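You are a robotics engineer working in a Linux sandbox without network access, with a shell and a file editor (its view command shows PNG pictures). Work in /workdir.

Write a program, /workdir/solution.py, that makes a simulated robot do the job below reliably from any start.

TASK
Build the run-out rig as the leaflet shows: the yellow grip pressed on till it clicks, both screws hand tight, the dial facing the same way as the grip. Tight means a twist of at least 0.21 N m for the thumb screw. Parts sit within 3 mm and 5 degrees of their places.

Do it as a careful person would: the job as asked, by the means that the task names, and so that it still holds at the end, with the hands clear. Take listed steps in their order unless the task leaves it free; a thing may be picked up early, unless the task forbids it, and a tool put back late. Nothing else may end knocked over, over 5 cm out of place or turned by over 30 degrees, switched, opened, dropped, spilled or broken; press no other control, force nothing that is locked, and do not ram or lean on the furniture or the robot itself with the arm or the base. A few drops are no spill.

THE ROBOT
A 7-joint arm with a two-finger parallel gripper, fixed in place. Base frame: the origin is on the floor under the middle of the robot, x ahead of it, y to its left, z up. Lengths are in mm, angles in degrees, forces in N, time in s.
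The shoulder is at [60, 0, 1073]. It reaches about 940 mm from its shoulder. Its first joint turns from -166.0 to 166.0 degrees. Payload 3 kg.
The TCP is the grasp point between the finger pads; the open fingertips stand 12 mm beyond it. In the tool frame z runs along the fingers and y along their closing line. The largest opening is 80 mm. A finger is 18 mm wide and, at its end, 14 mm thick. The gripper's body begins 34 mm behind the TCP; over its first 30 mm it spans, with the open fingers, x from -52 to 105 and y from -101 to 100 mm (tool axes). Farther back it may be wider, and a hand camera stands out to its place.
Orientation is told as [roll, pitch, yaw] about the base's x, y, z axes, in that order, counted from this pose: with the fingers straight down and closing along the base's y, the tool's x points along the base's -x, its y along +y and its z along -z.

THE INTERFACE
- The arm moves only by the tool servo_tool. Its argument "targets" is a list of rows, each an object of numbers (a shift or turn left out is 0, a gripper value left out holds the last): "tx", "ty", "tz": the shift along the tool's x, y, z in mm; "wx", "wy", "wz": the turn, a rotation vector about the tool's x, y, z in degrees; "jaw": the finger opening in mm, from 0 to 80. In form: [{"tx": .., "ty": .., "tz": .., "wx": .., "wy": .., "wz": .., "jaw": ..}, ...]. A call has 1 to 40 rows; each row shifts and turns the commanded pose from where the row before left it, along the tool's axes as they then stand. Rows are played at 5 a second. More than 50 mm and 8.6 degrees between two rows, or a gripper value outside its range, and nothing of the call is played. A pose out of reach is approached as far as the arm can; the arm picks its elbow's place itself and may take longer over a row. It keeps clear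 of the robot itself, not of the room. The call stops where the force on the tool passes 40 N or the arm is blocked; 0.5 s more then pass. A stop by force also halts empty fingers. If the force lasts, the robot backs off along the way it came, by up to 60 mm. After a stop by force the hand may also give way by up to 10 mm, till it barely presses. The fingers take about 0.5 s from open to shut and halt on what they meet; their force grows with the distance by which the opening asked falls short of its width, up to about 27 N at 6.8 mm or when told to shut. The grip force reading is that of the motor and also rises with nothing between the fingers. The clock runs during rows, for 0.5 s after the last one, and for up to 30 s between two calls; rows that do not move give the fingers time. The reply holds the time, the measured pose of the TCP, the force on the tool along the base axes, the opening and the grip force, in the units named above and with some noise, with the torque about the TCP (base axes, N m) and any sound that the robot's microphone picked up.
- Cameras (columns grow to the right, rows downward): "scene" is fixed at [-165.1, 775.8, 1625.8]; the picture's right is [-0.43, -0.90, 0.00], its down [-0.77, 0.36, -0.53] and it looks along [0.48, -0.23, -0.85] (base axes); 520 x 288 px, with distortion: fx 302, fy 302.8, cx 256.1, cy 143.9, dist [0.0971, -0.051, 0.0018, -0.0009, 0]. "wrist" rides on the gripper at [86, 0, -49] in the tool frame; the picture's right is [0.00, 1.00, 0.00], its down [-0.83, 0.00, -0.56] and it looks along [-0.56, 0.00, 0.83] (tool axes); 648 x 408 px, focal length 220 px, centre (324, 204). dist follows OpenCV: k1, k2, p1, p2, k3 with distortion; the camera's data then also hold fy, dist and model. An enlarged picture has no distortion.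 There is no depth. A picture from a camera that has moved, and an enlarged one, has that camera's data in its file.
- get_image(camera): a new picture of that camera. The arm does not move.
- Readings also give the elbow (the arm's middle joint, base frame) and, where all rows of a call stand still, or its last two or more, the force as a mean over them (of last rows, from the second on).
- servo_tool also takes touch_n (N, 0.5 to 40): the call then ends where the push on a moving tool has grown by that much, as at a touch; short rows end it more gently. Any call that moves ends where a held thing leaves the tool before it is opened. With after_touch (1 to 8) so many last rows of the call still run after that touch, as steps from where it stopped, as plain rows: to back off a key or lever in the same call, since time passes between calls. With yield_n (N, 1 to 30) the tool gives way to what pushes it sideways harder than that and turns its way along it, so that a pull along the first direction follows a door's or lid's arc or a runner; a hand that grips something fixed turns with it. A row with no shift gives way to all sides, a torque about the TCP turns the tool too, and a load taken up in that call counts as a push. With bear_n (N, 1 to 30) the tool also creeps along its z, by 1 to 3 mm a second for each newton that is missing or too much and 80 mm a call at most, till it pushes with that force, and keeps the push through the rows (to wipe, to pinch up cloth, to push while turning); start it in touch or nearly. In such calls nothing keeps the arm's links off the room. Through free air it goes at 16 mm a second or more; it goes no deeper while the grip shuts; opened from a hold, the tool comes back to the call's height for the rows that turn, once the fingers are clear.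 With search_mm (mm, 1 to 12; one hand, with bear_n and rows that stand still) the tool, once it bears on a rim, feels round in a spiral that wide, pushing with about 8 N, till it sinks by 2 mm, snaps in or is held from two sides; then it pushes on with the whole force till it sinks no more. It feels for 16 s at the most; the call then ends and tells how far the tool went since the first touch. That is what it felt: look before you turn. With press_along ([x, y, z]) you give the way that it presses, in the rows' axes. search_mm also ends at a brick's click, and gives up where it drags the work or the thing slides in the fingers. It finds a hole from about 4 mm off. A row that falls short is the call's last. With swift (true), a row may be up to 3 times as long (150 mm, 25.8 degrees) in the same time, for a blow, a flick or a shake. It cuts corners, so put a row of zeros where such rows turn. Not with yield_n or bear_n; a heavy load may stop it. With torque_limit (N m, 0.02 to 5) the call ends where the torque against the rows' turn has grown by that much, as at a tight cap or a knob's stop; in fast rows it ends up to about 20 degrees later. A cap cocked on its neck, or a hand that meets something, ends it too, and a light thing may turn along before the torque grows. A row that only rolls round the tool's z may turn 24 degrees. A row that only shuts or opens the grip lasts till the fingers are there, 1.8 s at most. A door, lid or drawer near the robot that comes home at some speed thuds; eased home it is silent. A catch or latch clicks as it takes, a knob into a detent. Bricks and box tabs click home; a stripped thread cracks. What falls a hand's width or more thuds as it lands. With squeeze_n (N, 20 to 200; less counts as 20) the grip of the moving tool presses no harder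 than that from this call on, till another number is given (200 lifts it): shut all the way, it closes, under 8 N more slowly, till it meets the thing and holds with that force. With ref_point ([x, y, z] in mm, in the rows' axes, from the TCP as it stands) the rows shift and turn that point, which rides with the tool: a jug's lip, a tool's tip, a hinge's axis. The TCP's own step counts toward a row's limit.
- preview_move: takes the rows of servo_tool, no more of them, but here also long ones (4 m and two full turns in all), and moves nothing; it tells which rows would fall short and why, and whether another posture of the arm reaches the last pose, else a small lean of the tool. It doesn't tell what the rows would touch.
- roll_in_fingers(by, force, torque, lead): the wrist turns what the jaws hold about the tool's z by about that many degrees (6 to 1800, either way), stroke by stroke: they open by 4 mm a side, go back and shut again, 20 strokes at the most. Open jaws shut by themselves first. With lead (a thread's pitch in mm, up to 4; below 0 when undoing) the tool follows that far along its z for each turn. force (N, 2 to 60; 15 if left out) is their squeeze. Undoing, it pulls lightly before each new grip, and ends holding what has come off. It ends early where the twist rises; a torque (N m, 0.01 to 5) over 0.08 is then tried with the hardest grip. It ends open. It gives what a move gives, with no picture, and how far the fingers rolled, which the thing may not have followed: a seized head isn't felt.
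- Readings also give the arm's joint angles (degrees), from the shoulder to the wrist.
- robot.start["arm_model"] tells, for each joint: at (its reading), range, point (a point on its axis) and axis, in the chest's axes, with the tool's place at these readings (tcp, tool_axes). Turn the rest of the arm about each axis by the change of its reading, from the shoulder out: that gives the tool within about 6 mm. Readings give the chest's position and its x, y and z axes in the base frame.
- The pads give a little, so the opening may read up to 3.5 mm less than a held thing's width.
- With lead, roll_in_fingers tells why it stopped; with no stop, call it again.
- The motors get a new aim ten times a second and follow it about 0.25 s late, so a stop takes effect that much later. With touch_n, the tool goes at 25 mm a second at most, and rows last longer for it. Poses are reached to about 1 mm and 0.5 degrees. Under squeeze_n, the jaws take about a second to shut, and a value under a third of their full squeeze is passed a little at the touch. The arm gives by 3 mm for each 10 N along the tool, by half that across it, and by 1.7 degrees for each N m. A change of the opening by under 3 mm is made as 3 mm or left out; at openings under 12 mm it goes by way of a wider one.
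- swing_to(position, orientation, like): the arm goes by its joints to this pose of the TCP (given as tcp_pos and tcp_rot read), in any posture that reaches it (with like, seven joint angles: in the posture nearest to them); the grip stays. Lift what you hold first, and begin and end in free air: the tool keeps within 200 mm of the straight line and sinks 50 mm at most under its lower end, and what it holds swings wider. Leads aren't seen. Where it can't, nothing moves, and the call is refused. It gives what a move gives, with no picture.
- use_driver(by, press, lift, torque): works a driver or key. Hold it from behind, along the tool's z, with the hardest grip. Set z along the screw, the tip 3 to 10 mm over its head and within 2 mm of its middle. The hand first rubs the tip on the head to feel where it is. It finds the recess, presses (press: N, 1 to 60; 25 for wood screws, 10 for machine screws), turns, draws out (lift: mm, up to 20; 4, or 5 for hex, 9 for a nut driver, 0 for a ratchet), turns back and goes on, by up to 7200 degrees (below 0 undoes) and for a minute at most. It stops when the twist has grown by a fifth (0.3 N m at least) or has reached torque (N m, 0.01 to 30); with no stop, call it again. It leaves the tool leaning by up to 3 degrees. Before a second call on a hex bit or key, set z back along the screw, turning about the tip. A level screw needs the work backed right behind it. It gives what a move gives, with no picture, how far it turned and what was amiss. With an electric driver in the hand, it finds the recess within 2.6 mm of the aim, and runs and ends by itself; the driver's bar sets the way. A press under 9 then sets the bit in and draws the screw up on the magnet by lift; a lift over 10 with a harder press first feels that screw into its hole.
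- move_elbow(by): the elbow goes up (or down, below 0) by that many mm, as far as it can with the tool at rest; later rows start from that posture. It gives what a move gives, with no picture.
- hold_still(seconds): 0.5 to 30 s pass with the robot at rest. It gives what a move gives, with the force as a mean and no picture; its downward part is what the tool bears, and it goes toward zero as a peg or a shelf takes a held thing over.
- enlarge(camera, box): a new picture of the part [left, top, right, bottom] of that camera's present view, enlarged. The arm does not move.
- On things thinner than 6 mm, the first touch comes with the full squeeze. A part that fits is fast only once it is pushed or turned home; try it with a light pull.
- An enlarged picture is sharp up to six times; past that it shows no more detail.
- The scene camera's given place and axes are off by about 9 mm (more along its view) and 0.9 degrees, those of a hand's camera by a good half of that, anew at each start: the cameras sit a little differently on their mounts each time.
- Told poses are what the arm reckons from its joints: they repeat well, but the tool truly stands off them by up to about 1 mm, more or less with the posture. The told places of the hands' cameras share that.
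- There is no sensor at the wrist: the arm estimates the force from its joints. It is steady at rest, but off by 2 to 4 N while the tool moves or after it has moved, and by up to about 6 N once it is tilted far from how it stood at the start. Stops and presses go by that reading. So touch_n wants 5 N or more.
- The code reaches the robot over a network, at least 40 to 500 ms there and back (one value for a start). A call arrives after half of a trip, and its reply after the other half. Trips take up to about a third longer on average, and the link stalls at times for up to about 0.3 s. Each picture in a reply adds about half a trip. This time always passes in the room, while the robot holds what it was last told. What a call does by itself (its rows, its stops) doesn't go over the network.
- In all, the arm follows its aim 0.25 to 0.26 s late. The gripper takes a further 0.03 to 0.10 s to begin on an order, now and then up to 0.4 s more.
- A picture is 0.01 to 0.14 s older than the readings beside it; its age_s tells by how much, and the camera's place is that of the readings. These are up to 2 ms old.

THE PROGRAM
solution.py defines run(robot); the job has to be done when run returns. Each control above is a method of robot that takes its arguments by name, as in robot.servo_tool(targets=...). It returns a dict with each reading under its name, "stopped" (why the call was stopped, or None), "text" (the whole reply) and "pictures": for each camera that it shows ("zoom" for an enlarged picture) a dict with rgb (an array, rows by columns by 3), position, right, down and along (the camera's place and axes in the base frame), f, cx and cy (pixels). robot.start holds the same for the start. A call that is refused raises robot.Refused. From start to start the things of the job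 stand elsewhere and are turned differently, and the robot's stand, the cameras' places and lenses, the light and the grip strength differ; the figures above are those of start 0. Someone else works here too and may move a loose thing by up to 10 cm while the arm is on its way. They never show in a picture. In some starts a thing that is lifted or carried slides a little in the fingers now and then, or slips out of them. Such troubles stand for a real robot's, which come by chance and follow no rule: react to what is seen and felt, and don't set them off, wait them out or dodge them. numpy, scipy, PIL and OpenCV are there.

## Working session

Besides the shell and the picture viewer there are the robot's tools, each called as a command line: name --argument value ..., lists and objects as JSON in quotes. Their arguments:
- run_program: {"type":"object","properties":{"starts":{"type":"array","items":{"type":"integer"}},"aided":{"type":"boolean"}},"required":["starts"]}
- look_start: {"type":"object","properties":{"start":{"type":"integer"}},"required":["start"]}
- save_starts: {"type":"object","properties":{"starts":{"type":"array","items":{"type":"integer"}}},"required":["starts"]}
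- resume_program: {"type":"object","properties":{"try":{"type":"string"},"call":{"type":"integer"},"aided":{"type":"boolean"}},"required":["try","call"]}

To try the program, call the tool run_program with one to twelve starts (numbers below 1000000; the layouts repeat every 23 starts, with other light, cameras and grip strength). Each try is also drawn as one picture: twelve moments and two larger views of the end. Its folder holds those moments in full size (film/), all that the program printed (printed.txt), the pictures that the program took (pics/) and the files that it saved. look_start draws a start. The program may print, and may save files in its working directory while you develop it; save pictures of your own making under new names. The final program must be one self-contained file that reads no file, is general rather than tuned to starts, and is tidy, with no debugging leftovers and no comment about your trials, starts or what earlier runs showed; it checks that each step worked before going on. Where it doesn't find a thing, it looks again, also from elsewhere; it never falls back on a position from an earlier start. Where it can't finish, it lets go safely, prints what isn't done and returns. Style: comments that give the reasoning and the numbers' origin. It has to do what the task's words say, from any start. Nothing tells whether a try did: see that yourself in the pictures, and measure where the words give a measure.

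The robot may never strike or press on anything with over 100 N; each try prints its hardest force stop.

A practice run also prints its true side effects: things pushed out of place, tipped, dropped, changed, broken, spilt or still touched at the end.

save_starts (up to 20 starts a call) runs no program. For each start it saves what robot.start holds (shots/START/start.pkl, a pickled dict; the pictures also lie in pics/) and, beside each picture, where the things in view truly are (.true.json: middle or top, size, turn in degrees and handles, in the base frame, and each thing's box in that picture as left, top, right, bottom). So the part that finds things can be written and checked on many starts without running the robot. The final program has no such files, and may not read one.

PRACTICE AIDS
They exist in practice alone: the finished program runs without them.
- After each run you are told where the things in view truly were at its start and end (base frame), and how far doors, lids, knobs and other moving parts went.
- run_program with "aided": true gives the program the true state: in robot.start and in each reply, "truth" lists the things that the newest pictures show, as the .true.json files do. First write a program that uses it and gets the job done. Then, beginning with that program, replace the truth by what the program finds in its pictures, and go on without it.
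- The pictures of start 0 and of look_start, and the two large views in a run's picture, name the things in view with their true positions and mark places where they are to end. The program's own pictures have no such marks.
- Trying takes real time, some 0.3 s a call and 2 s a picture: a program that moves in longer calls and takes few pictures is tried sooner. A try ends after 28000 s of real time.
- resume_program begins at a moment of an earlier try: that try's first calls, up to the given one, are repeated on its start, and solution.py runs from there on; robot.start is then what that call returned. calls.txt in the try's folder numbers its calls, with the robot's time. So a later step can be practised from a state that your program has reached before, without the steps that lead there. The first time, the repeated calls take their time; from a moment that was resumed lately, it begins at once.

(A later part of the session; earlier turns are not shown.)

```bash
cd /workdir; cat src/j_job.py
```

```text
# ---------------------------------------------------------------- the job

BAR_AXIS = PLATE + 18 + 6 * np.sqrt(2)      # a 12 mm bar in a square notch
BAR_BUTT = STOP_Y - 8
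PILLAR_FOOT = PLATE - 6
BRIDGE_TOP = PILLAR_FOOT + 52 + 12
TIGHT = 0.3                                 # N m: safely over the 0.21 asked for

# Where to try again if a part comes down on a rim, in mm across and along the closing line.
# The camera judges the first of these directions less well; the chamfers catch about 1 mm.
PECKS = [(0, 0), (1.4, 0), (-1.4, 0), (0, 1.3), (0, -1.3), (2.8, 0), (-2.8, 0),
         (1.5, 1.5), (-1.5, -1.5), (1.5, -1.5), (-1.5, 1.5)]


class Step:
    """A part and its seat on the base.

    depth is how far short of the seat the part may first touch something, rim how far short of
    it the close fit begins.
    """

    def __init__(self, name, kind, seat, rim, depth=None):
        self.name, self.kind, self.seat, self.rim, self.depth = name, kind, seat, rim, depth or rim


STEPS = [Step("rear vee block", VEE, shift(0, VEE_Y[0], PLATE), 9),
         Step("front vee block", VEE, shift(0, VEE_Y[1], PLATE), 9),
         Step("end stop", STOP, shift(0, STOP_Y, PLATE), 9),
         Step("test bar", BAR, shift(0, BAR_BUTT - 1.5, BAR_AXIS) @ FACING_FRONT, 8, 18),
         Step("grip", GRIP, shift(0, BAR_BUTT - 134, BAR_AXIS) @ FACING_FRONT, 14, 16),
         Step("first pillar", PILLAR, shift(POST_X, POST_Y, PILLAR_FOOT), 6),
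         Step("second pillar", PILLAR, shift(-POST_X, POST_Y, PILLAR_FOOT), 6),
         Step("bridge", BRIDGE, shift(0, POST_Y, BRIDGE_TOP - 12), 7),
         Step("first screw", SCREW, shift(POST_X, POST_Y, PILLAR_FOOT), 59, 64),
         Step("second screw", SCREW, shift(-POST_X, POST_Y, PILLAR_FOOT), 59, 64),
         Step("bush", BUSH, shift(0, POST_Y, BRIDGE_TOP - 11), 11),
         Step("dial", DIAL, shift(0, POST_Y, BRIDGE_TOP + 12 - 37), 23, 37)]


class Job:
    def __init__(self, robot):
        self.arm, self.scene = Arm(robot), Scene()
        self.look, self.planner = Lookout(self.arm, self.scene), Planner(self.arm.linkage, self.scene)
        self.base = self.scene.base
        self.fitted = {}        # the thing that each step has put in
        self.done = set()       # the other tasks that are finished
        self.upset = False      # whether a setback has left the hand and the table in doubt

    # ------------------------------------------------------------ measuring

    def measure_load(self):
        """Measures how the part sits in the fingers, between which it may have slid or swung."""
        arm, load = self.arm, self.arm.load
        now, tcp = arm.pose @ load.pose, arm.pose[:3, 3]
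        starts = [shift(*slide) @ about(tcp, turn(arm.pose[:3, 1], swing)) @ now
                  for slide, swing in [(0 * Z, 0), (-4 * Z, 0), (-8 * Z, 0), (4 * Z, 0), (0 * Z, 4), (0 * Z, -4)]]
        found = self.look.measure(load.kind, starts, [1.5, 0.4, 1.5, 0.7, 2.5, 0.7], self.scene.blockers(),
                                  axes=arm.pose, pivot=tcp)[0]
        if found.support < 0.5 or abs(arm.width - load.width) > 2:
            raise Setback(f"the {load.kind.name} has shifted in the fingers")
        load.pose = inv(arm.pose) @ found.pose

    def measure_rig(self):
        """The base's pose as it appears from here: the arm's reckoning differs with its posture."""
        arm, pose = self.arm, self.base.pose
        carried = [(arm.load.kind, arm.pose @ arm.load.pose)] if arm.load else []
        for thing in [self.base] + [t for t in self.scene.all(BRIDGE) if t.seat is not None]:
            seat = UP if thing is self.base else thing.seat
            found = self.look.measure(thing.kind, [pose @ seat], [1, 1, 0.4, 0.1, 0.1, 0.5],
                                      self.scene.blockers(thing) + carried)[0]
            if found.support > 0.5:
                pose = found.pose @ inv(seat)
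            elif found.count > 100:
                raise Setback(f"the {thing.kind.name} is no longer where it was")
        return pose

    def check(self, thing, step, goal):
        """Makes sure that a part sits in its seat, looking from elsewhere too if it seems not to."""
        kind, seat, views = thing.kind, inv(self.base.pose) @ thing.pose, []
        # The bar is free to slide lengthwise; the other parts can stick above their seats.
        out, doubt = (-Y, [0.8, 2.5, 0.8, 2, 2, 2]) if kind in (BAR, GRIP) else (Z, [0.8, 0.8, 2.5, 2, 2, 2])
        for attempt in range(3):
            if attempt:
                self.look.vantage(carry(thing.pose, kind.bulk), 150, views, [thing])
                goal = self.measure_rig() @ seat
            starts = [shift(*self.base.pose[:3, :3] @ out * gap) @ goal for gap in (0, 4, 8)]
            found, colour, view = self.look.measure(kind, starts, doubt, self.scene.blockers(thing),
                                                    axes=self.base.pose)
            views.append(view)
            seen = found.support > (0.5 if colour > 0.3 else 0.68)
            if seen and near(found.pose @ shift(*kind.middle), goal @ shift(*kind.middle), 2.5, 3.5):
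                return
        thing.pose = found.pose if seen else None
        raise Setback(f"the {step.name} is not in its seat")

    # ------------------------------------------------------------ taking and leaving

    def grip(self, thing, tool, width, gap):
        """Comes down round a thing with that gap beside each finger, and shuts the fingers on it."""
        arm = self.arm
        arm.jaws(width + 2 * gap)
        aim = arm.home_in(tool, -Z, (45, 32, 22))
        if arm.move(aim, step=5, touch_n=8) and (arm.pose - tool)[2, 3] > 2.5:
            raise Setback(f"a finger has met something beside the {thing.kind.name}")
        arm.jaws(0)
        if abs(arm.width - width + 0.7) > 2.5:      # the pads give a little
            arm.jaws(width + 2 * gap)
            raise Setback(f"the {thing.kind.name} is not between the fingers")

    def take(self, thing, plan):
        """Takes a thing up as planned; gives False if a close look calls for another plan."""
        arm, relief = self.arm, self.look.relief()
        hover = shift(z=70) @ thing.pose @ plan.grasp
        arm.jaws(80 if finger_room(relief, hover[None], 80, 8)[0] > 10 else plan.width + 5)
        arm.travel(hover, relief)
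        self.look.confirm(thing)
        tool, relief = thing.pose @ plan.grasp, self.look.relief()
        (cost,), (gap,) = arm.linkage.cost(relief, tool[None], np.array([plan.width]))
        if np.isinf(cost):
            return False
        if not near(arm.pose, shift(z=70) @ tool, 10, 8):
            arm.travel(shift(z=70) @ tool, relief)
        self.grip(thing, tool, plan.width, gap)
        # The fingers centre and square the part; in their plane it stays where it lay.
        miss = to_six(inv(tool) @ arm.pose) * (1, 0, 1, 0, 1, 0)
        arm.load, thing.pose = Load(thing, inv(plan.grasp @ from_six(miss)), arm.width), None
        if arm.rise(45, step=8):
            raise Setback(f"the {thing.kind.name} does not come up")
        return True

    def tool_for(self, goal):
        """The tool pose that puts the held part at the goal; a round part is not spun for that."""
        load = self.arm.load
        if not load.kind.period:
            now = self.arm.pose @ load.pose
            goal = frame(*(swing_onto(now[:3, 2], goal[:3, 2]) @ now)[:3, :3].T, goal[:3, 3])
        return goal @ inv(load.pose)

    def let_go(self, pose, opening):
        arm = self.arm
        arm.load.thing.pose, arm.load = pose, None
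        arm.jaws(opening)
        arm.rise(70)
        if finger_room(self.look.relief(), arm.pose[None], 80, 8)[0] > 10:
            arm.jaws(80)        # out of the camera's way

    def lay_down(self, goal, opening):
        """Lays the held part down for a new grasp."""
        arm = self.arm
        arm.travel(shift(z=40) @ goal @ inv(arm.load.pose), self.look.relief())
        planned = self.tool_for(goal)
        try:
            self.measure_load()
        except Setback:
            pass        # it is then laid down by touch alone
        tool = self.tool_for(goal)
        # Whatever has slid, the fingers must not go lower than the table.
        tool[2, 3] += max(0, 1.5 - finger_room(Relief([]), tool[None], arm.width, 0)[0])
        if not arm.move(shift(z=8) @ tool, step=5, touch_n=8):
            arm.move(shift(z=-1) @ tool, step=1.5, touch_n=6)
        self.let_go(tool @ arm.load.pose if near(tool, planned, 10, 10) else None, opening)

    # ------------------------------------------------------------ fitting

    def slide_in(self, step, tool, aim, way):
        """Lowers the held part into its seat; gives whether it is in far enough to be let go."""
        arm = self.arm
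        for force in (10, 18):      # a chamfer takes the firmer push to draw the part aside
            gap = (tool - arm.pose)[:3, 3] @ way
            if gap < step.rim - 4 or not arm.move(shift(*(4 - step.rim) * way) @ aim, step=1.5, touch_n=force):
                arm.move(shift(*1.5 * way) @ aim, step=1.5 if step.rim < 20 else 3, touch_n=force)
            gap = (tool - arm.pose)[:3, 3] @ way
            if gap < 2:
                break
        return gap < step.rim - 3

    def press_on(self, step, tool, aim, way):
        """Presses the grip onto the bar till it clicks; gives whether it did.

        That takes about 12 N, at which the end stop leans back on its pins by 5 mm. From about
        17 N on it rides up off them, so the push grows by a millimetre at a time.
        """
        arm, idle, clicked = self.arm, self.arm.force, False
        for ahead in [*range(-16, 0, 3), *range(1, 20)]:
            arm.move(shift(*ahead * way) @ aim, step=1.5, rest=1)
            past, push = (arm.pose - tool)[:3, 3] @ way, (idle - arm.force) @ way
            clicked = any(word in str(arm.reply.get("heard")) for word in ("snap", "click"))
            if clicked or past > 8 or (push > 7 and past < -5):
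                break
        # Drawing back to the seat lets the stop stand upright again, with the bar just clear of it.
        for _ in range(4 if clicked else 0):
            past = (arm.pose - tool)[:3, 3] @ way + 0.3
            if past < 0.5:
                break
            ahead -= max(past, ahead - 3)
            arm.move(shift(*ahead * way) @ aim, step=1.5, rest=1)
        return clicked

    def fit_in(self, step, plan, seat):
        """Carries the held part to its seat and puts it in; gives the seat's pose as it appears there."""
        arm, load, relief = self.arm, self.arm.load, self.look.relief()
        way = self.base.pose[:3, 1] if step.kind is GRIP else -Z
        planned = plan.goal @ inv(load.pose)
        arm.travel(shift(*(10 * Z - (step.depth + 22) * way)) @ planned, relief)
        self.measure_load()
        goal = self.measure_rig() @ seat
        for across, along in PECKS:
            line = arm.pose[:3, 1]
            tool = self.tool_for(shift(*(across * np.cross(line, way) + along * line)) @ goal)
            if not near(tool, planned, 6, 4) and np.isinf(arm.linkage.cost(relief, tool[None], np.array([arm.width]))[0]):
                raise Setback(f"the {load.kind.name} has shifted too far in the fingers")
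            aim = arm.home_in(tool, way, step.depth + np.array([14, 10, 7, 4.5, 2.5]), load.pose[:3, 3])
            if (self.press_on if step.kind is GRIP else self.slide_in)(step, tool, aim, way):
                self.let_go(plan.goal, plan.release)
                return goal
            arm.move(shift(*-(step.depth + 18) * way) @ aim, step=5)
            self.measure_load()
        raise Setback(f"the {step.name} does not go in")

    def next_carry(self, step):
        """The thing to carry next for a step, and the plan; it may be a neighbour that is in the way."""
        kind, seat = step.kind, self.base.pose @ step.seat
        seats, run_up = [(seat, 0)], -22 * self.base.pose[:3, 1] if kind is GRIP else None
        if kind is DIAL:    # it may go in facing any way, at the price of being turned afterwards
            seats += [(seat @ turn(Z, a), 1.5) for a in range(20, 360, 20)]
        loose = [t for t in self.scene.known() if t.seat is None and t.kind.holds]
        parts = sorted((t for t in loose if t.kind is kind), key=lambda t: np.linalg.norm(t.middle - seat[:3, 3]))
        if not parts:
            raise Setback(f"the {step.name} is not found")
        for part in parts:
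            plan = self.planner.transfer(part, seats, run_up)
            if plan:
                return part, plan
        for part, other in sorted(itertools.product(parts, loose), key=lambda p: np.linalg.norm(p[0].middle - p[1].middle)):
            if other is not part and np.linalg.norm(part.middle - other.middle) < 220:
                pose, other.pose = other.pose, None
                helps, other.pose = self.planner.transfer(part, seats, run_up), pose
                plan = helps and self.planner.transfer(other, [])
                if plan:
                    return other, plan
        raise Setback(f"no grasp reaches the {step.name}")

    def install(self, step):
        """Brings a part to its seat, with as many changes of grasp as that takes."""
        if self.base.pose is None:
            raise Setback("the base plate is not found")
        for _ in range(8):
            thing, plan = self.next_carry(step)
            if not self.take(thing, plan):
                continue
            if not plan.final:
                self.lay_down(plan.goal, plan.release)
                continue
            seat = inv(self.base.pose) @ plan.goal
            goal = self.fit_in(step, plan, seat)
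            if step.kind is not GRIP:       # its click is its proof; it then moves with the bar
                self.check(thing, step, goal)
            thing.seat, self.fitted[step] = seat, thing
            return
        raise Setback(f"no way was found to carry the {step.name}")

    # ------------------------------------------------------------ working on fitted parts

    def go_over(self, thing, grasps, widths, swing):
        """Goes over a fitted part for a grasp that can swing round it; gives the grasp and the base's pose."""
        grasp = self.planner.twist(thing, grasps, widths, swing)
        if grasp is None:
            raise Setback(f"no grasp reaches the {thing.kind.name}")
        self.arm.jaws(80)
        self.arm.travel(shift(z=65) @ thing.pose @ grasp, self.look.relief())
        return grasp, self.measure_rig()

    def recheck(self, step, rig):
        """Checks a part that was fitted earlier; if it has left its seat, its step is due again."""
        thing = self.fitted[step]
        try:
            self.check(thing, step, rig @ thing.seat)
        except Setback:
            thing.seat = None
            del self.fitted[step]
            raise

    def settle_bar(self):
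        """Slides the bar by its grip till it lies just clear of the end stop, and checks that stop."""
        arm, grip = self.arm, self.fitted[STEPS[4]]
        grasps, widths, _ = GRIP.grasps
        for _ in range(4):
            grasp, rig = self.go_over(grip, grasps[::5], widths[::5], (0, 0))
            seat, way = rig @ grip.seat, rig[:3, 1]
            found = self.look.measure(GRIP, [shift(*way * d) @ seat for d in (0, -5, 5, -10, -15)],
                                      [0.8, 3, 0.5, 0.5, 0.5, 0.5], self.scene.blockers(grip), axes=rig)[0]
            short = (seat - found.pose)[:3, 3] @ way
            if found.support < 0.5:
                raise Setback("the grip is not seen on the bar")
            if -1 < short < 1.8:
                return self.recheck(STEPS[2], rig)
            self.grip(grip, found.pose @ grasp, 30, 8)
            arm.move(shift(*way * (short - 0.3)) @ arm.aim, step=1.5, touch_n=6)
            arm.jaws(46)
            arm.rise(65)
        raise Setback("the bar does not come to lie at the end stop")

    def tighten(self, step):
        """Runs a screw down and tightens it, holding its head from above."""
        arm, screw = self.arm, self.fitted[step]
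        # At this height the fingertips stay 4 mm over the bridge when the screw is home.
        grasps = [shift(z=85) @ turn(Z, a) @ TOOL_DOWN for a in range(0, 360, 20)]
        grasp, rig = self.go_over(screw, grasps, [28] * len(grasps), (-110, 110))
        found = self.look.measure(SCREW, [rig @ screw.seat @ shift(z=-d) for d in (0, 3, 5)], [0.5, 0.5, 2, 0.5, 0.5, 0.5],
                                  self.scene.blockers(screw))[0]
        self.grip(screw, shift(z=np.clip((found.pose - rig @ screw.seat)[2, 3], -5, 0)) @ rig @ screw.seat @ grasp, 28, 8)
        tight = False
        for _ in range(3):      # the 1 mm thread takes it down 5 mm
            stopped = arm.read(arm.robot.roll_in_fingers(by=900, lead=1, torque=TIGHT))
            tight = "torque asked" in str(stopped)
            if stopped:
                break
        arm.jaws(44)
        arm.rise(65)
        if not tight:
            raise Setback(f"the {step.name} has not come tight ({stopped})")

    def face_dial(self):
        """Turns the dial in its bush till it faces the way of the grip."""
        arm, dial = self.arm, self.fitted[STEPS[-1]]
        # Across the bezel, 7 mm over its middle, so that the palm clears the dial's cap.
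        grasps = [shift(0, -4, 78) @ turn(Z, a) @ TOOL_DOWN for a in (90, -90)]
        for _ in range(6):
            swing = -heading(dial.seat[:3, 0])
            if self.planner.twist(dial, grasps, [56, 56], (0, swing)) is None:
                swing /= 2      # the wrist hasn't the range for all of it at once
            grasp, rig = self.go_over(dial, grasps, [56, 56], (0, swing))
            found = self.look.measure(DIAL, [rig @ dial.seat @ turn(Z, a) for a in (0, -10, 10)],
                                      [0.8, 0.8, 1, 1, 1, 8], self.scene.blockers(dial))[0]
            if found.support < 0.55:
                raise Setback("the dial is not seen in its bush")
            facing = heading((inv(rig) @ found.pose)[:3, 0])
            if abs(facing) < 2:
                return
            swing += (heading(dial.seat[:3, 0]) - facing + 180) % 360 - 180
            pose = rig @ STEPS[-1].seat @ turn(Z, facing)
            self.grip(dial, pose @ grasp, 56, 8)
            start, axis = arm.aim, pose[:3, 3] + (arm.aim - arm.pose)[:3, 3]
            arm.move(*[about(axis, turn(Z, a)) @ start for a in np.linspace(0, swing, 2 + int(abs(swing) / 7))[1:]])
            dial.seat = STEPS[-1].seat @ turn(Z, facing - rotvec(inv(start) @ arm.pose)[2])
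            dial.pose = self.base.pose @ dial.seat
            arm.jaws(72)
            arm.rise(65)
        raise Setback("the dial does not come to face the front")

    def inspect(self):
        """Looks the finished rig over from three sides."""
        views, rig = [], carry(self.base.pose, [(x, y, z) for x in (-75, 75) for y in (-100, 75) for z in (0, 100)])
        for _ in range(3):
            self.look.vantage(rig, 230, views, [self.base, *self.fitted.values()])
            views.append(self.arm.close_up(rig))
        pose = fit(BASE, self.base.pose, views, [1, 1, 0.4, 0.1, 0.1, 0.5], 3, self.scene.blockers(self.base)).pose
        for step, thing in self.fitted.items():
            seat = pose @ thing.seat
            found = fit(step.kind, seat, views, [2, 2, 2, 2, 2, 2], 3, self.scene.blockers(thing))
            middle = shift(*step.kind.middle)
            if found.count > 40 and not (found.support > 0.4 and near(found.pose @ middle, seat @ middle, 3, 5)):
                print(f"The {step.name} may not be in its seat.")

    # ------------------------------------------------------------ the whole

    def clear_hand(self):
        """Draws the hand up, and lays down whatever it holds."""
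        arm = self.arm
        if arm.pose[2, 3] < TABLE + 220:
            arm.rise(60)
        if arm.load:
            goal = self.planner.resting_place(arm.load.thing, arm.load.pose, arm.width)
            if goal is None:    # as it is, then, with its lowest point on the table
                goal = arm.pose @ arm.load.pose
                corners = carry(goal, arm.load.kind.corners)
                goal = shift(*self.planner.free_spot(arm.load.thing) - [*corners.mean(0)[:2], corners[:, 2].min()]) @ goal
            self.lay_down(goal, arm.width + 18)

    def tasks(self):
        """What there is to do, in the leaflet's order, as (name, step or None, action)."""
        tasks = [("finding the parts", None, self.look.take_stock)]
        for step in STEPS:
            tasks.append((f"fitting the {step.name}", step, partial(self.install, step)))
            if step.kind is GRIP:
                tasks.append(("laying the bar at its stop", None, self.settle_bar))
            if step is STEPS[9]:
                tasks += [(f"tightening the {s.name}", None, partial(self.tighten, s)) for s in STEPS[8:10]]
        return tasks + [("turning the dial to the front", None, self.face_dial), ("the last look", None, self.inspect)]

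    def build(self):
        """Works through the tasks, starting afresh after a setback; gives those that are left undone."""
        setbacks = Counter()
        while True:
            left = [task for task in self.tasks() if task[0] not in self.done and task[1] not in self.fitted]
            if not left or setbacks[left[0][0]] >= 6:
                return [name for name, _, _ in left]
            name, step, action = left[0]
            try:
                if self.upset:
                    self.clear_hand()
                    if self.done:
                        self.look.refresh(wide=setbacks[name] > 1)
                self.upset = False
                action()
                if step is None:
                    self.done.add(name)
            except (Setback, self.arm.robot.Refused) as setback:
                print(f"Setback in {name}: {setback}.")
                setbacks[name] += 1
                self.upset = True


def run(robot):
    job = Job(robot)
    left = job.build()
    try:
        job.clear_hand()
    except (Setback, robot.Refused) as setback:
        print(f"Setback in clearing the hand: {setback}.")
    print("Not done: " + ", ".join(left) + "." if left else "The rig is built.")
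```

```bash
cd /workdir; cat src/a_geom.py src/b_shape.py src/c_parts.py
```

```text
"""Builds the run-out rig in the leaflet's order.

Every part is found with the wrist camera by fitting its edge model to pictures, is
measured again in the fingers, and is checked in its seat before the next one is fetched.
Poses are 4x4 matrices in the robot's base frame; lengths are in mm, angles in degrees.
"""
import itertools
from collections import Counter
from functools import cached_property, partial

import cv2
import numpy as np
from scipy.optimize import least_squares
from scipy.spatial.transform import Rotation

X, Y, Z = np.eye(3)


# ---------------------------------------------------------------- geometry

def unit(v):
    v = np.asarray(v, float)
    return v / np.maximum(np.linalg.norm(v, axis=-1, keepdims=True), 1e-9)


def shift(x=0.0, y=0.0, z=0.0):
    T = np.eye(4)
    T[:3, 3] = x, y, z
    return T


def turn(axis, degrees):
    T = np.eye(4)
    T[:3, :3] = cv2.Rodrigues(np.radians(degrees) * np.asarray(axis, float))[0]
    return T


def frame(x, y, z, origin=(0, 0, 0)):
    T = np.eye(4)
    T[:3] = np.stack([x, y, z, origin], 1)
    return T


def inv(T):
    out = np.eye(4)
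    out[:3, :3] = T[:3, :3].T
    out[:3, 3] = -T[:3, :3].T @ T[:3, 3]
    return out


def carry(T, points):
    return np.asarray(points, float) @ T[:3, :3].T + T[:3, 3]


def carry_all(poses, points):
    """The points as each pose carries them."""
    rows = poses[:, :3].reshape(-1, 4).astype(np.float32) @ np.c_[points, np.ones(len(points))].T.astype(np.float32)
    return rows.reshape(len(poses), 3, len(points)).transpose(0, 2, 1)


def rotvec(T):
    return Rotation.from_matrix(T[:3, :3]).as_rotvec(degrees=True)


def from_six(d):
    """The pose that is shifted by d[:3] and turned by the rotation vector d[3:]."""
    return shift(*d[:3]) @ turn(d[3:], 1.0)


def to_six(T):
    return np.r_[T[:3, 3], rotvec(T)]


def near(A, B, mm, degrees):
    d = to_six(inv(A) @ B)
    return np.linalg.norm(d[:3]) < mm and np.linalg.norm(d[3:]) < degrees


def about(point, T):
    """The motion T, carried out about a point instead of the origin."""
    return shift(*point) @ T @ shift(*-np.asarray(point, float))


def angle(a, b):
    return np.degrees(np.arccos(np.clip(unit(a) @ unit(b), -1, 1)))


def heading(v):
    return np.degrees(np.arctan2(v[1], v[0]))


def swing_onto(a, b):
    """The least turn that lays direction a on direction b."""
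    axis = np.cross(a, b)
    if np.linalg.norm(axis) < 1e-9:
        axis = np.cross(a, X if abs(a[0]) < 0.9 else Y)
    return turn(unit(axis), angle(a, b))


def between(A, B, s):
    """The pose a fraction s of the straight way from A to B."""
    T = A @ turn(rotvec(inv(A) @ B), s)
    T[:3, 3] = (1 - s) * A[:3, 3] + s * B[:3, 3]
    return T


# ---------------------------------------------------------------- part models

class Shape:
    """A rigid thing: sharp edges and round outlines to fit, convex solids to hide and to hit."""

    def __init__(self, name):
        self.name = name
        self.points, self.tangents = np.zeros((0, 3)), np.zeros((0, 3))
        self.bulges = np.zeros((0, 3))      # from a rounded edge's core line out to its crest
        self.rods = []      # (middle of one end, middle of the other, radius)
        self.solids = []    # (outward normals, offsets, corners)

    def _add(self, points, tangents, at, bulge=(0, 0, 0)):
        self.points = np.vstack([self.points, carry(at, points)])
        self.tangents = np.vstack([self.tangents, tangents @ at[:3, :3].T])
        self.bulges = np.vstack([self.bulges, np.tile(at[:3, :3] @ bulge, (len(points), 1))])

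    def line(self, a, b, at=np.eye(4), gap=1.5, bulge=(0, 0, 0)):
        a, b = np.array(a, float), np.array(b, float)
        n = max(2, int(np.linalg.norm(b - a) / gap))
        s = (np.arange(n)[:, None] + 1) / (n + 1)
        self._add(a + s * (b - a), np.tile(unit(b - a), (n, 1)), at, bulge)
        return self

    def ring(self, radius, z, at=np.eye(4), gap=1.5):
        a = np.linspace(0, 2 * np.pi, max(12, int(2 * np.pi * radius / gap)), endpoint=False)
        c, s = np.cos(a), np.sin(a)
        self._add(np.c_[radius * c, radius * s, z + 0 * a], np.c_[-s, c, 0 * a], at)
        return self

    def solid(self, outline, z0, z1, at=np.eye(4)):
        """A convex prism over an anticlockwise outline."""
        p = np.array(outline, float)
        side = unit((np.roll(p, -1, 0) - p) @ [[0, -1], [1, 0]])
        normals = np.vstack([np.c_[side, 0 * side[:, 0]], -Z, Z]) @ at[:3, :3].T
        offsets = np.r_[(side * p).sum(1), -z0, z1] + normals @ at[:3, 3]
        corners = np.vstack([np.c_[p, np.full(len(p), z)] for z in (z0, z1)])
        self.solids.append((normals, offsets, carry(at, corners)))
        return self

    def wire(self, outline, z0, z1, at=np.eye(4), gap=1.5):
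        """The edges of a prism."""
        for a, b in zip(outline, outline[1:] + outline[:1]):
            self.line((*a, z0), (*b, z0), at, gap).line((*a, z1), (*b, z1), at, gap)
            self.line((*a, z0), (*a, z1), at, gap)
        return self

    def block(self, xs, ys, zs, at=np.eye(4)):
        """A box that hides and collides but has no edges to fit."""
        (x0, x1), (y0, y1) = sorted(xs), sorted(ys)
        return self.solid([(x1, y1), (x0, y1), (x0, y0), (x1, y0)], *zs, at)

    def box(self, x, y, z0, z1, rounding, gap=1.5):
        """A box about the z axis, with rounded edges."""
        core = np.array([x, y, z1 - z0]) / 2 - rounding
        for k in range(3):
            for signs in itertools.product((1, -1), repeat=2):
                out, along = np.insert(signs, k, 0), np.eye(3)[k]
                self.line((out - along) * core, (out + along) * core, shift(z=(z0 + z1) / 2), gap,
                          rounding * unit(out))
        return self.block((-x / 2, x / 2), (-y / 2, y / 2), (z0, z1))

    def rod(self, radius, z0, z1, at=np.eye(4), rims=(0, 0), gap=1.5):
        """A cylinder; rims gives each end's chamfer, or None where no edge shows."""
        a = np.linspace(0, 2 * np.pi, 16, endpoint=False)
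        lo, hi = (0 if c is None else c for c in rims)
        self.solid(radius * np.c_[np.cos(a), np.sin(a)], z0, z1, at)
        self.rods.append((carry(at, Z * (z0 + lo)), carry(at, Z * (z1 - hi)), radius))
        for chamfer, z, inward in ((rims[0], z0, 1), (rims[1], z1, -1)):
            if chamfer is not None:
                self.ring(radius, z + inward * chamfer, at, gap)
            if chamfer:
                self.ring(radius - chamfer, z, at, gap)
        return self

    @cached_property
    def corners(self):
        return np.vstack([s[2] for s in self.solids])

    @cached_property
    def middle(self):
        return (self.corners.min(0) + self.corners.max(0)) / 2

    @cached_property
    def radius(self):
        return np.linalg.norm(self.corners - self.middle, axis=1).max()

    @cached_property
    def core(self):
        """The middle of the bulkiest solid."""
        return max((s[2] for s in self.solids), key=lambda c: np.ptp(c, axis=0).prod()).mean(0)

    def skin(self, gap):
        """Points on the solids' surfaces, about gap mm apart."""
        out = []
        for _, _, corners in self.solids:
            low, high = np.split(corners, 2)
            counts = np.ceil(np.linalg.norm(np.roll(low, -1, 0) - low, axis=1) / gap).astype(int)
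            rim = np.vstack([np.linspace(a, b, n, endpoint=False) for a, b, n in zip(low, np.roll(low, -1, 0), counts)])
            rise, middle = high[0] - low[0], low.mean(0)
            out += [rim + s * rise for s in np.linspace(0, 1, int(np.ceil(np.linalg.norm(rise) / gap)) + 1)]
            for s in np.arange(0, 1, gap / np.linalg.norm(rim - middle, axis=1).min()):
                out += [middle + s * (rim - middle) + end for end in (0, rise)]
        points = np.vstack(out)
        return points[np.unique(np.round(points / (0.5 * gap)), axis=0, return_index=True)[1]]

    def hides(self, points, eye, grow):
        """Which points are out of sight from eye (both in this shape's frame)."""
        hidden = np.zeros(len(points), bool)
        ray = unit(points - eye)
        if not (np.linalg.norm(np.cross(ray, self.middle - eye), axis=1) < self.radius + 1).any():
            return hidden
        for normals, offsets, _ in self.solids:
            depth = offsets + grow - points @ normals.T
            rate = (eye - points) @ normals.T
            rate[np.abs(rate) < 1e-9] = 1e-9
            t = depth / rate
            enter = np.where(rate < 0, t, 0).max(1)
            leave = np.where(rate > 0, t, 1).min(1)
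            hidden |= enter < leave
        return hidden

    def edges_from(self, eye):
        """Points and tangents of the edges and outlines seen from eye (in this shape's frame)."""
        # A rounded edge shows at its crest, unless it forms the outline: then at its side.
        rounding = np.linalg.norm(self.bulges, axis=1, keepdims=True)
        side = unit(np.cross(self.tangents, eye - self.points))
        lean = (side * unit(self.bulges)).sum(1, keepdims=True)
        shown = np.where(np.abs(lean) > 0.7, rounding * side * np.sign(lean), self.bulges)
        points, tangents = [self.points + shown], [self.tangents]
        for a, b, radius in self.rods:
            axis = unit(b - a)
            out = (eye - a) - axis * ((eye - a) @ axis)
            k = radius / max(np.linalg.norm(out), 1e-6)
            if k < 0.9:
                n = max(2, int(np.linalg.norm(b - a) / 1.5))
                along = a + (np.arange(n)[:, None] + 1) / (n + 1) * (b - a)
                for sign in (1, -1):
                    touch = k * unit(out) + sign * np.sqrt(1 - k * k) * np.cross(axis, unit(out))
                    points.append(along + radius * touch)
                    tangents.append(np.tile(axis, (n, 1)))
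        points, tangents = np.vstack(points), np.vstack(tangents)
        seen = ~self.hides(points, eye, -0.25 - 0.3 * rounding.max(initial=0))
        return points[seen], tangents[seen]


# ---------------------------------------------------------------- the kit

# Sizes were measured in calibrated close-ups of the parts.
TABLE = 740.0
PLATE = 20.0                    # top of the base plate above the table
POST_X, POST_Y = 55.0, -5.0     # the pillars' counterbores; the rig's front is the base's -y
VEE_Y, STOP_Y = (31.0, -41.0), 61.0
BAR_HOLE = -75.0                # along the white block
FACING_FRONT = frame(X, Z, -Y)  # lays a part's z axis along -y
SPARE = 1.0                     # penalty of a hold that serves to move a part but not to fit it


class Kind(Shape):
    """A sort of part.

    It looks the same after a turn by `period` degrees about its z axis (0: round). rests are
    the ways it can lie on a level surface, the usual one first. holds are the places for the
    fingers: (middle of the touch, closing line, width, penalty).
    """

    def __init__(self, name, colour, period):
        super().__init__(name)
        self.colour, self.period, self.rests, self.holds = colour, period, [], []

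    @cached_property
    def bulk(self):
        """Forty points spread through the part, drawn in from its surface."""
        points = np.random.default_rng(0).uniform(self.corners.min(0), self.corners.max(0), (20000, 3))
        return points[np.any([(points @ n.T < o - 1).all(1) for n, o, _ in self.solids], 0)][:40]

    @cached_property
    def grasps(self):
        """Tool poses in the part's frame, with their widths and penalties."""
        out = []
        for point, line, width, penalty in self.holds:
            ahead = unit(np.cross(line, X if line is Y else Y))
            # Of a round part's two mirrored grasps one is the other, spun by half a turn.
            sides = (1,) if not self.period and line is not Z else (1, -1)
            for tilt, side in itertools.product(range(0, 360, 9), sides):
                z = carry(turn(line, tilt), ahead)
                tool = frame(np.cross(side * line, z), side * line, z, point)
                # Nearer the fingertips the hold is weaker, but they clear what the part rests on.
                for dx, dz in ((0, 0), (0, 4), (0, 7), (4, 4), (-4, 4)):
                    out.append((tool @ shift(-dx, 0, -dz), width, penalty + 0.008 * dz ** 2 + 0.05 * abs(dx)))
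        return tuple(np.array(a) for a in zip(*out))

    def twins(self, T, step=15):
        """The poses in which the part looks as it does at T."""
        return np.array([T @ turn(Z, a) for a in range(0, 360, self.period or step)])

    def lies(self, *turns):
        for T in turns:
            x, y, _ = carry(T, self.middle)
            self.rests.append(shift(-x, -y, -carry(T, self.corners)[:, 2].min()) @ T)
        return self

    def held(self, line, width, penalty, *points):
        self.holds += [(np.array(p, float), line, width, penalty) for p in points]
        return self


def make_base():
    kind = Kind("base", "slate", 360).box(150, 150, 2, PLATE, 1, gap=3).block((-70, 70), (-70, 70), (0, 2))
    for x in (-POST_X, POST_X):
        kind.ring(10.2, PLATE, shift(x, POST_Y)).ring(9.2, PLATE - 0.3, shift(x, POST_Y))
    for (x, y), side in itertools.product([(12, VEE_Y[0]), (12, VEE_Y[1]), (8, STOP_Y)], (1, -1)):
        kind.rod(3, PLATE, 29, shift(side * x, y), rims=(0, 1.3))
    return kind.lies(UP)


def make_holder(name, colour, height, holes):
    kind = Kind(name, colour, 360).box(200, 56, 0, height, 1, gap=3)
    for x, radius in holes:
        kind.ring(radius, height, shift(x))
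    return kind.lies(UP)


def make_leaflet():
    board = shift(y=-96.5, z=2) @ turn(X, 60)
    kind = Kind("leaflet", "white", 360).block((-210, 210), (0, 302), (-3, 0), board)
    corners = [(-210, 0, 0), (210, 0, 0), (210, 302, 0), (-210, 302, 0)]
    for a, b in zip(corners, corners[1:] + corners[:1]):
        kind.line(a, b, board, gap=5)
    kind.core = carry(board, (0, 20, 0))    # often only its foot is in view
    return kind.block((-210, 210), (-92, 96.5), (0, 2)).lies(UP)


def make_vee():
    kind = Kind("vee block", "steel", 180)
    kind.wire([(-20, 0), (20, 0), (20, 33), (15, 33), (0, 18), (-15, 33), (-20, 33)], -11, 11, FACING_FRONT)
    for half in (UP, turn(Z, 180)):
        kind.solid([(0, 0), (20, 0), (20, 33), (15, 33), (0, 18)], -11, 11, half @ FACING_FRONT)
        kind.ring(3.6, 0, half @ shift(12))
    kind.held(X, 40, 0, (0, 0, 19)).held(Y, 22, 0.3, (0, 0, 14))
    return kind.lies(UP, turn(X, 90), turn(Y, 90), OVER)


def make_stop():
    kind = Kind("end stop", "red", 180).box(30, 16, 0, 38, 1).ring(3.6, 0, shift(8)).ring(3.6, 0, shift(-8))
    kind.held(X, 30, 0, (0, 0, 24)).held(Y, 16, 0.3, (0, 0, 24))
    return kind.lies(UP, turn(X, 90), turn(Y, 90), OVER)


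def make_bar():
    kind = Kind("test bar", "steel", 0).rod(6, 0, 134, rims=(0.8, 0.5)).rod(4, 134, 148, rims=(None, 1.2))
    kind.held(Y, 12, 0, (0, 0, 64)).held(Y, 12, 0.3, (0, 0, 72), (0, 0, 54))
    return kind.lies(turn(Y, 90))


def make_grip():
    kind = Kind("grip", "yellow", 0).rod(15.2, 0, 18, rims=(1.2, 1.2)).ring(4.5, 0)
    kind.held(Y, 30, 0, (0, 0, 9)).held(Y, 30, 0.2, (0, 0, 13))
    return kind.lies(UP, OVER, turn(Y, 90))


def make_pillar():
    kind = Kind("pillar", "blue", 0).rod(9, 0, 52, rims=(1, 0.5)).rod(6, 52, 59, rims=(0, 1)).ring(3.8, 59)
    kind.held(Y, 18, 0, (0, 0, 40)).held(Y, 18, SPARE, (0, 0, 15)).held(Z, 59, SPARE, (0, 0, 29.5))
    return kind.lies(UP, turn(Y, 90), OVER)


def make_bridge():
    kind = Kind("bridge", "black", 180).box(140, 26, 0, 12, 0.8, gap=2)
    for (x, radius), z in itertools.product([(-POST_X, 7.1), (0, 8.1), (POST_X, 7.1)], (0, 12)):
        kind.ring(radius, z, shift(x))
    kind.held(Y, 26, 0, (0, 0, 8)).held(Y, 26, 0.8, (22, 0, 8), (-22, 0, 8)).held(Z, 12, 0.5, (20, 0, 6))
    return kind.lies(UP, turn(X, 90))


def make_screw():
    kind = Kind("thumb screw", "steel", 0).rod(2.9, 0, 69, rims=(1.2, 0)).ring(2.9, 15).rod(9.45, 69, 77)
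    kind.rod(13.9, 77, 90, rims=(0, 1.5))
    kind.held(Y, 28, 0, (0, 0, 83.5)).held(Y, 6, SPARE, (0, 0, 55)).held(Z, 21, SPARE, (9, 0, 79.5), (-9, 0, 79.5))
    return kind.lies(turn(Y, 81.8), OVER)


def make_bush():
    kind = Kind("bush", "brass", 0).rod(7, 0, 11, rims=(0.8, 0)).rod(11, 11, 23, rims=(0.8, 0.8))
    kind.ring(5.7, 23).ring(4.1, 22.4).ring(4.1, 0)
    kind.held(Y, 22, 0, (0, 0, 18)).held(Y, 14, SPARE, (0, 0, 3))
    return kind.lies(UP, OVER, turn(Y, 90))


def make_dial():
    body = shift(z=71) @ FACING_FRONT
    kind = Kind("dial", "white", 360).rod(2, 0, 14, rims=(0.8, None)).rod(4, 14, 37, rims=(0.8, 0))
    kind.rod(7.5, 37, 46, rims=(0, None)).rod(4, 96, 106, rims=(None, 0.5))
    kind.rod(28, 4.5, 9.5, body, rims=(0, None)).ring(25.3, 10, body).rod(26.7, -10, 4.5, body, rims=(0, None))
    kind.held(X, 56, 0, (0, -4, 71)).held(Y, 20, 0.5, (0, 0, 80))
    for slant in (-50, -25, 25, 50):
        kind.held(carry(turn(Y, slant), X), 56, SPARE, (0, -4, 71))
    return kind.lies(turn(X, -90), turn(X, 90))


UP, OVER = np.eye(4), turn(X, 180)
BASE, LEAFLET = make_base(), make_leaflet()
WHITE_BLOCK = make_holder("white block", "white", 30, [(BAR_HOLE, 7), (-20, 10), (30, 10), (78, 8)])
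BLACK_BLOCK = make_holder("black block", "black", 42, [(-75, 4), (-10, 4), (65, 5)])
VEE, STOP, BAR, GRIP, PILLAR = make_vee(), make_stop(), make_bar(), make_grip(), make_pillar()
BRIDGE, SCREW, BUSH, DIAL = make_bridge(), make_screw(), make_bush(), make_dial()
```

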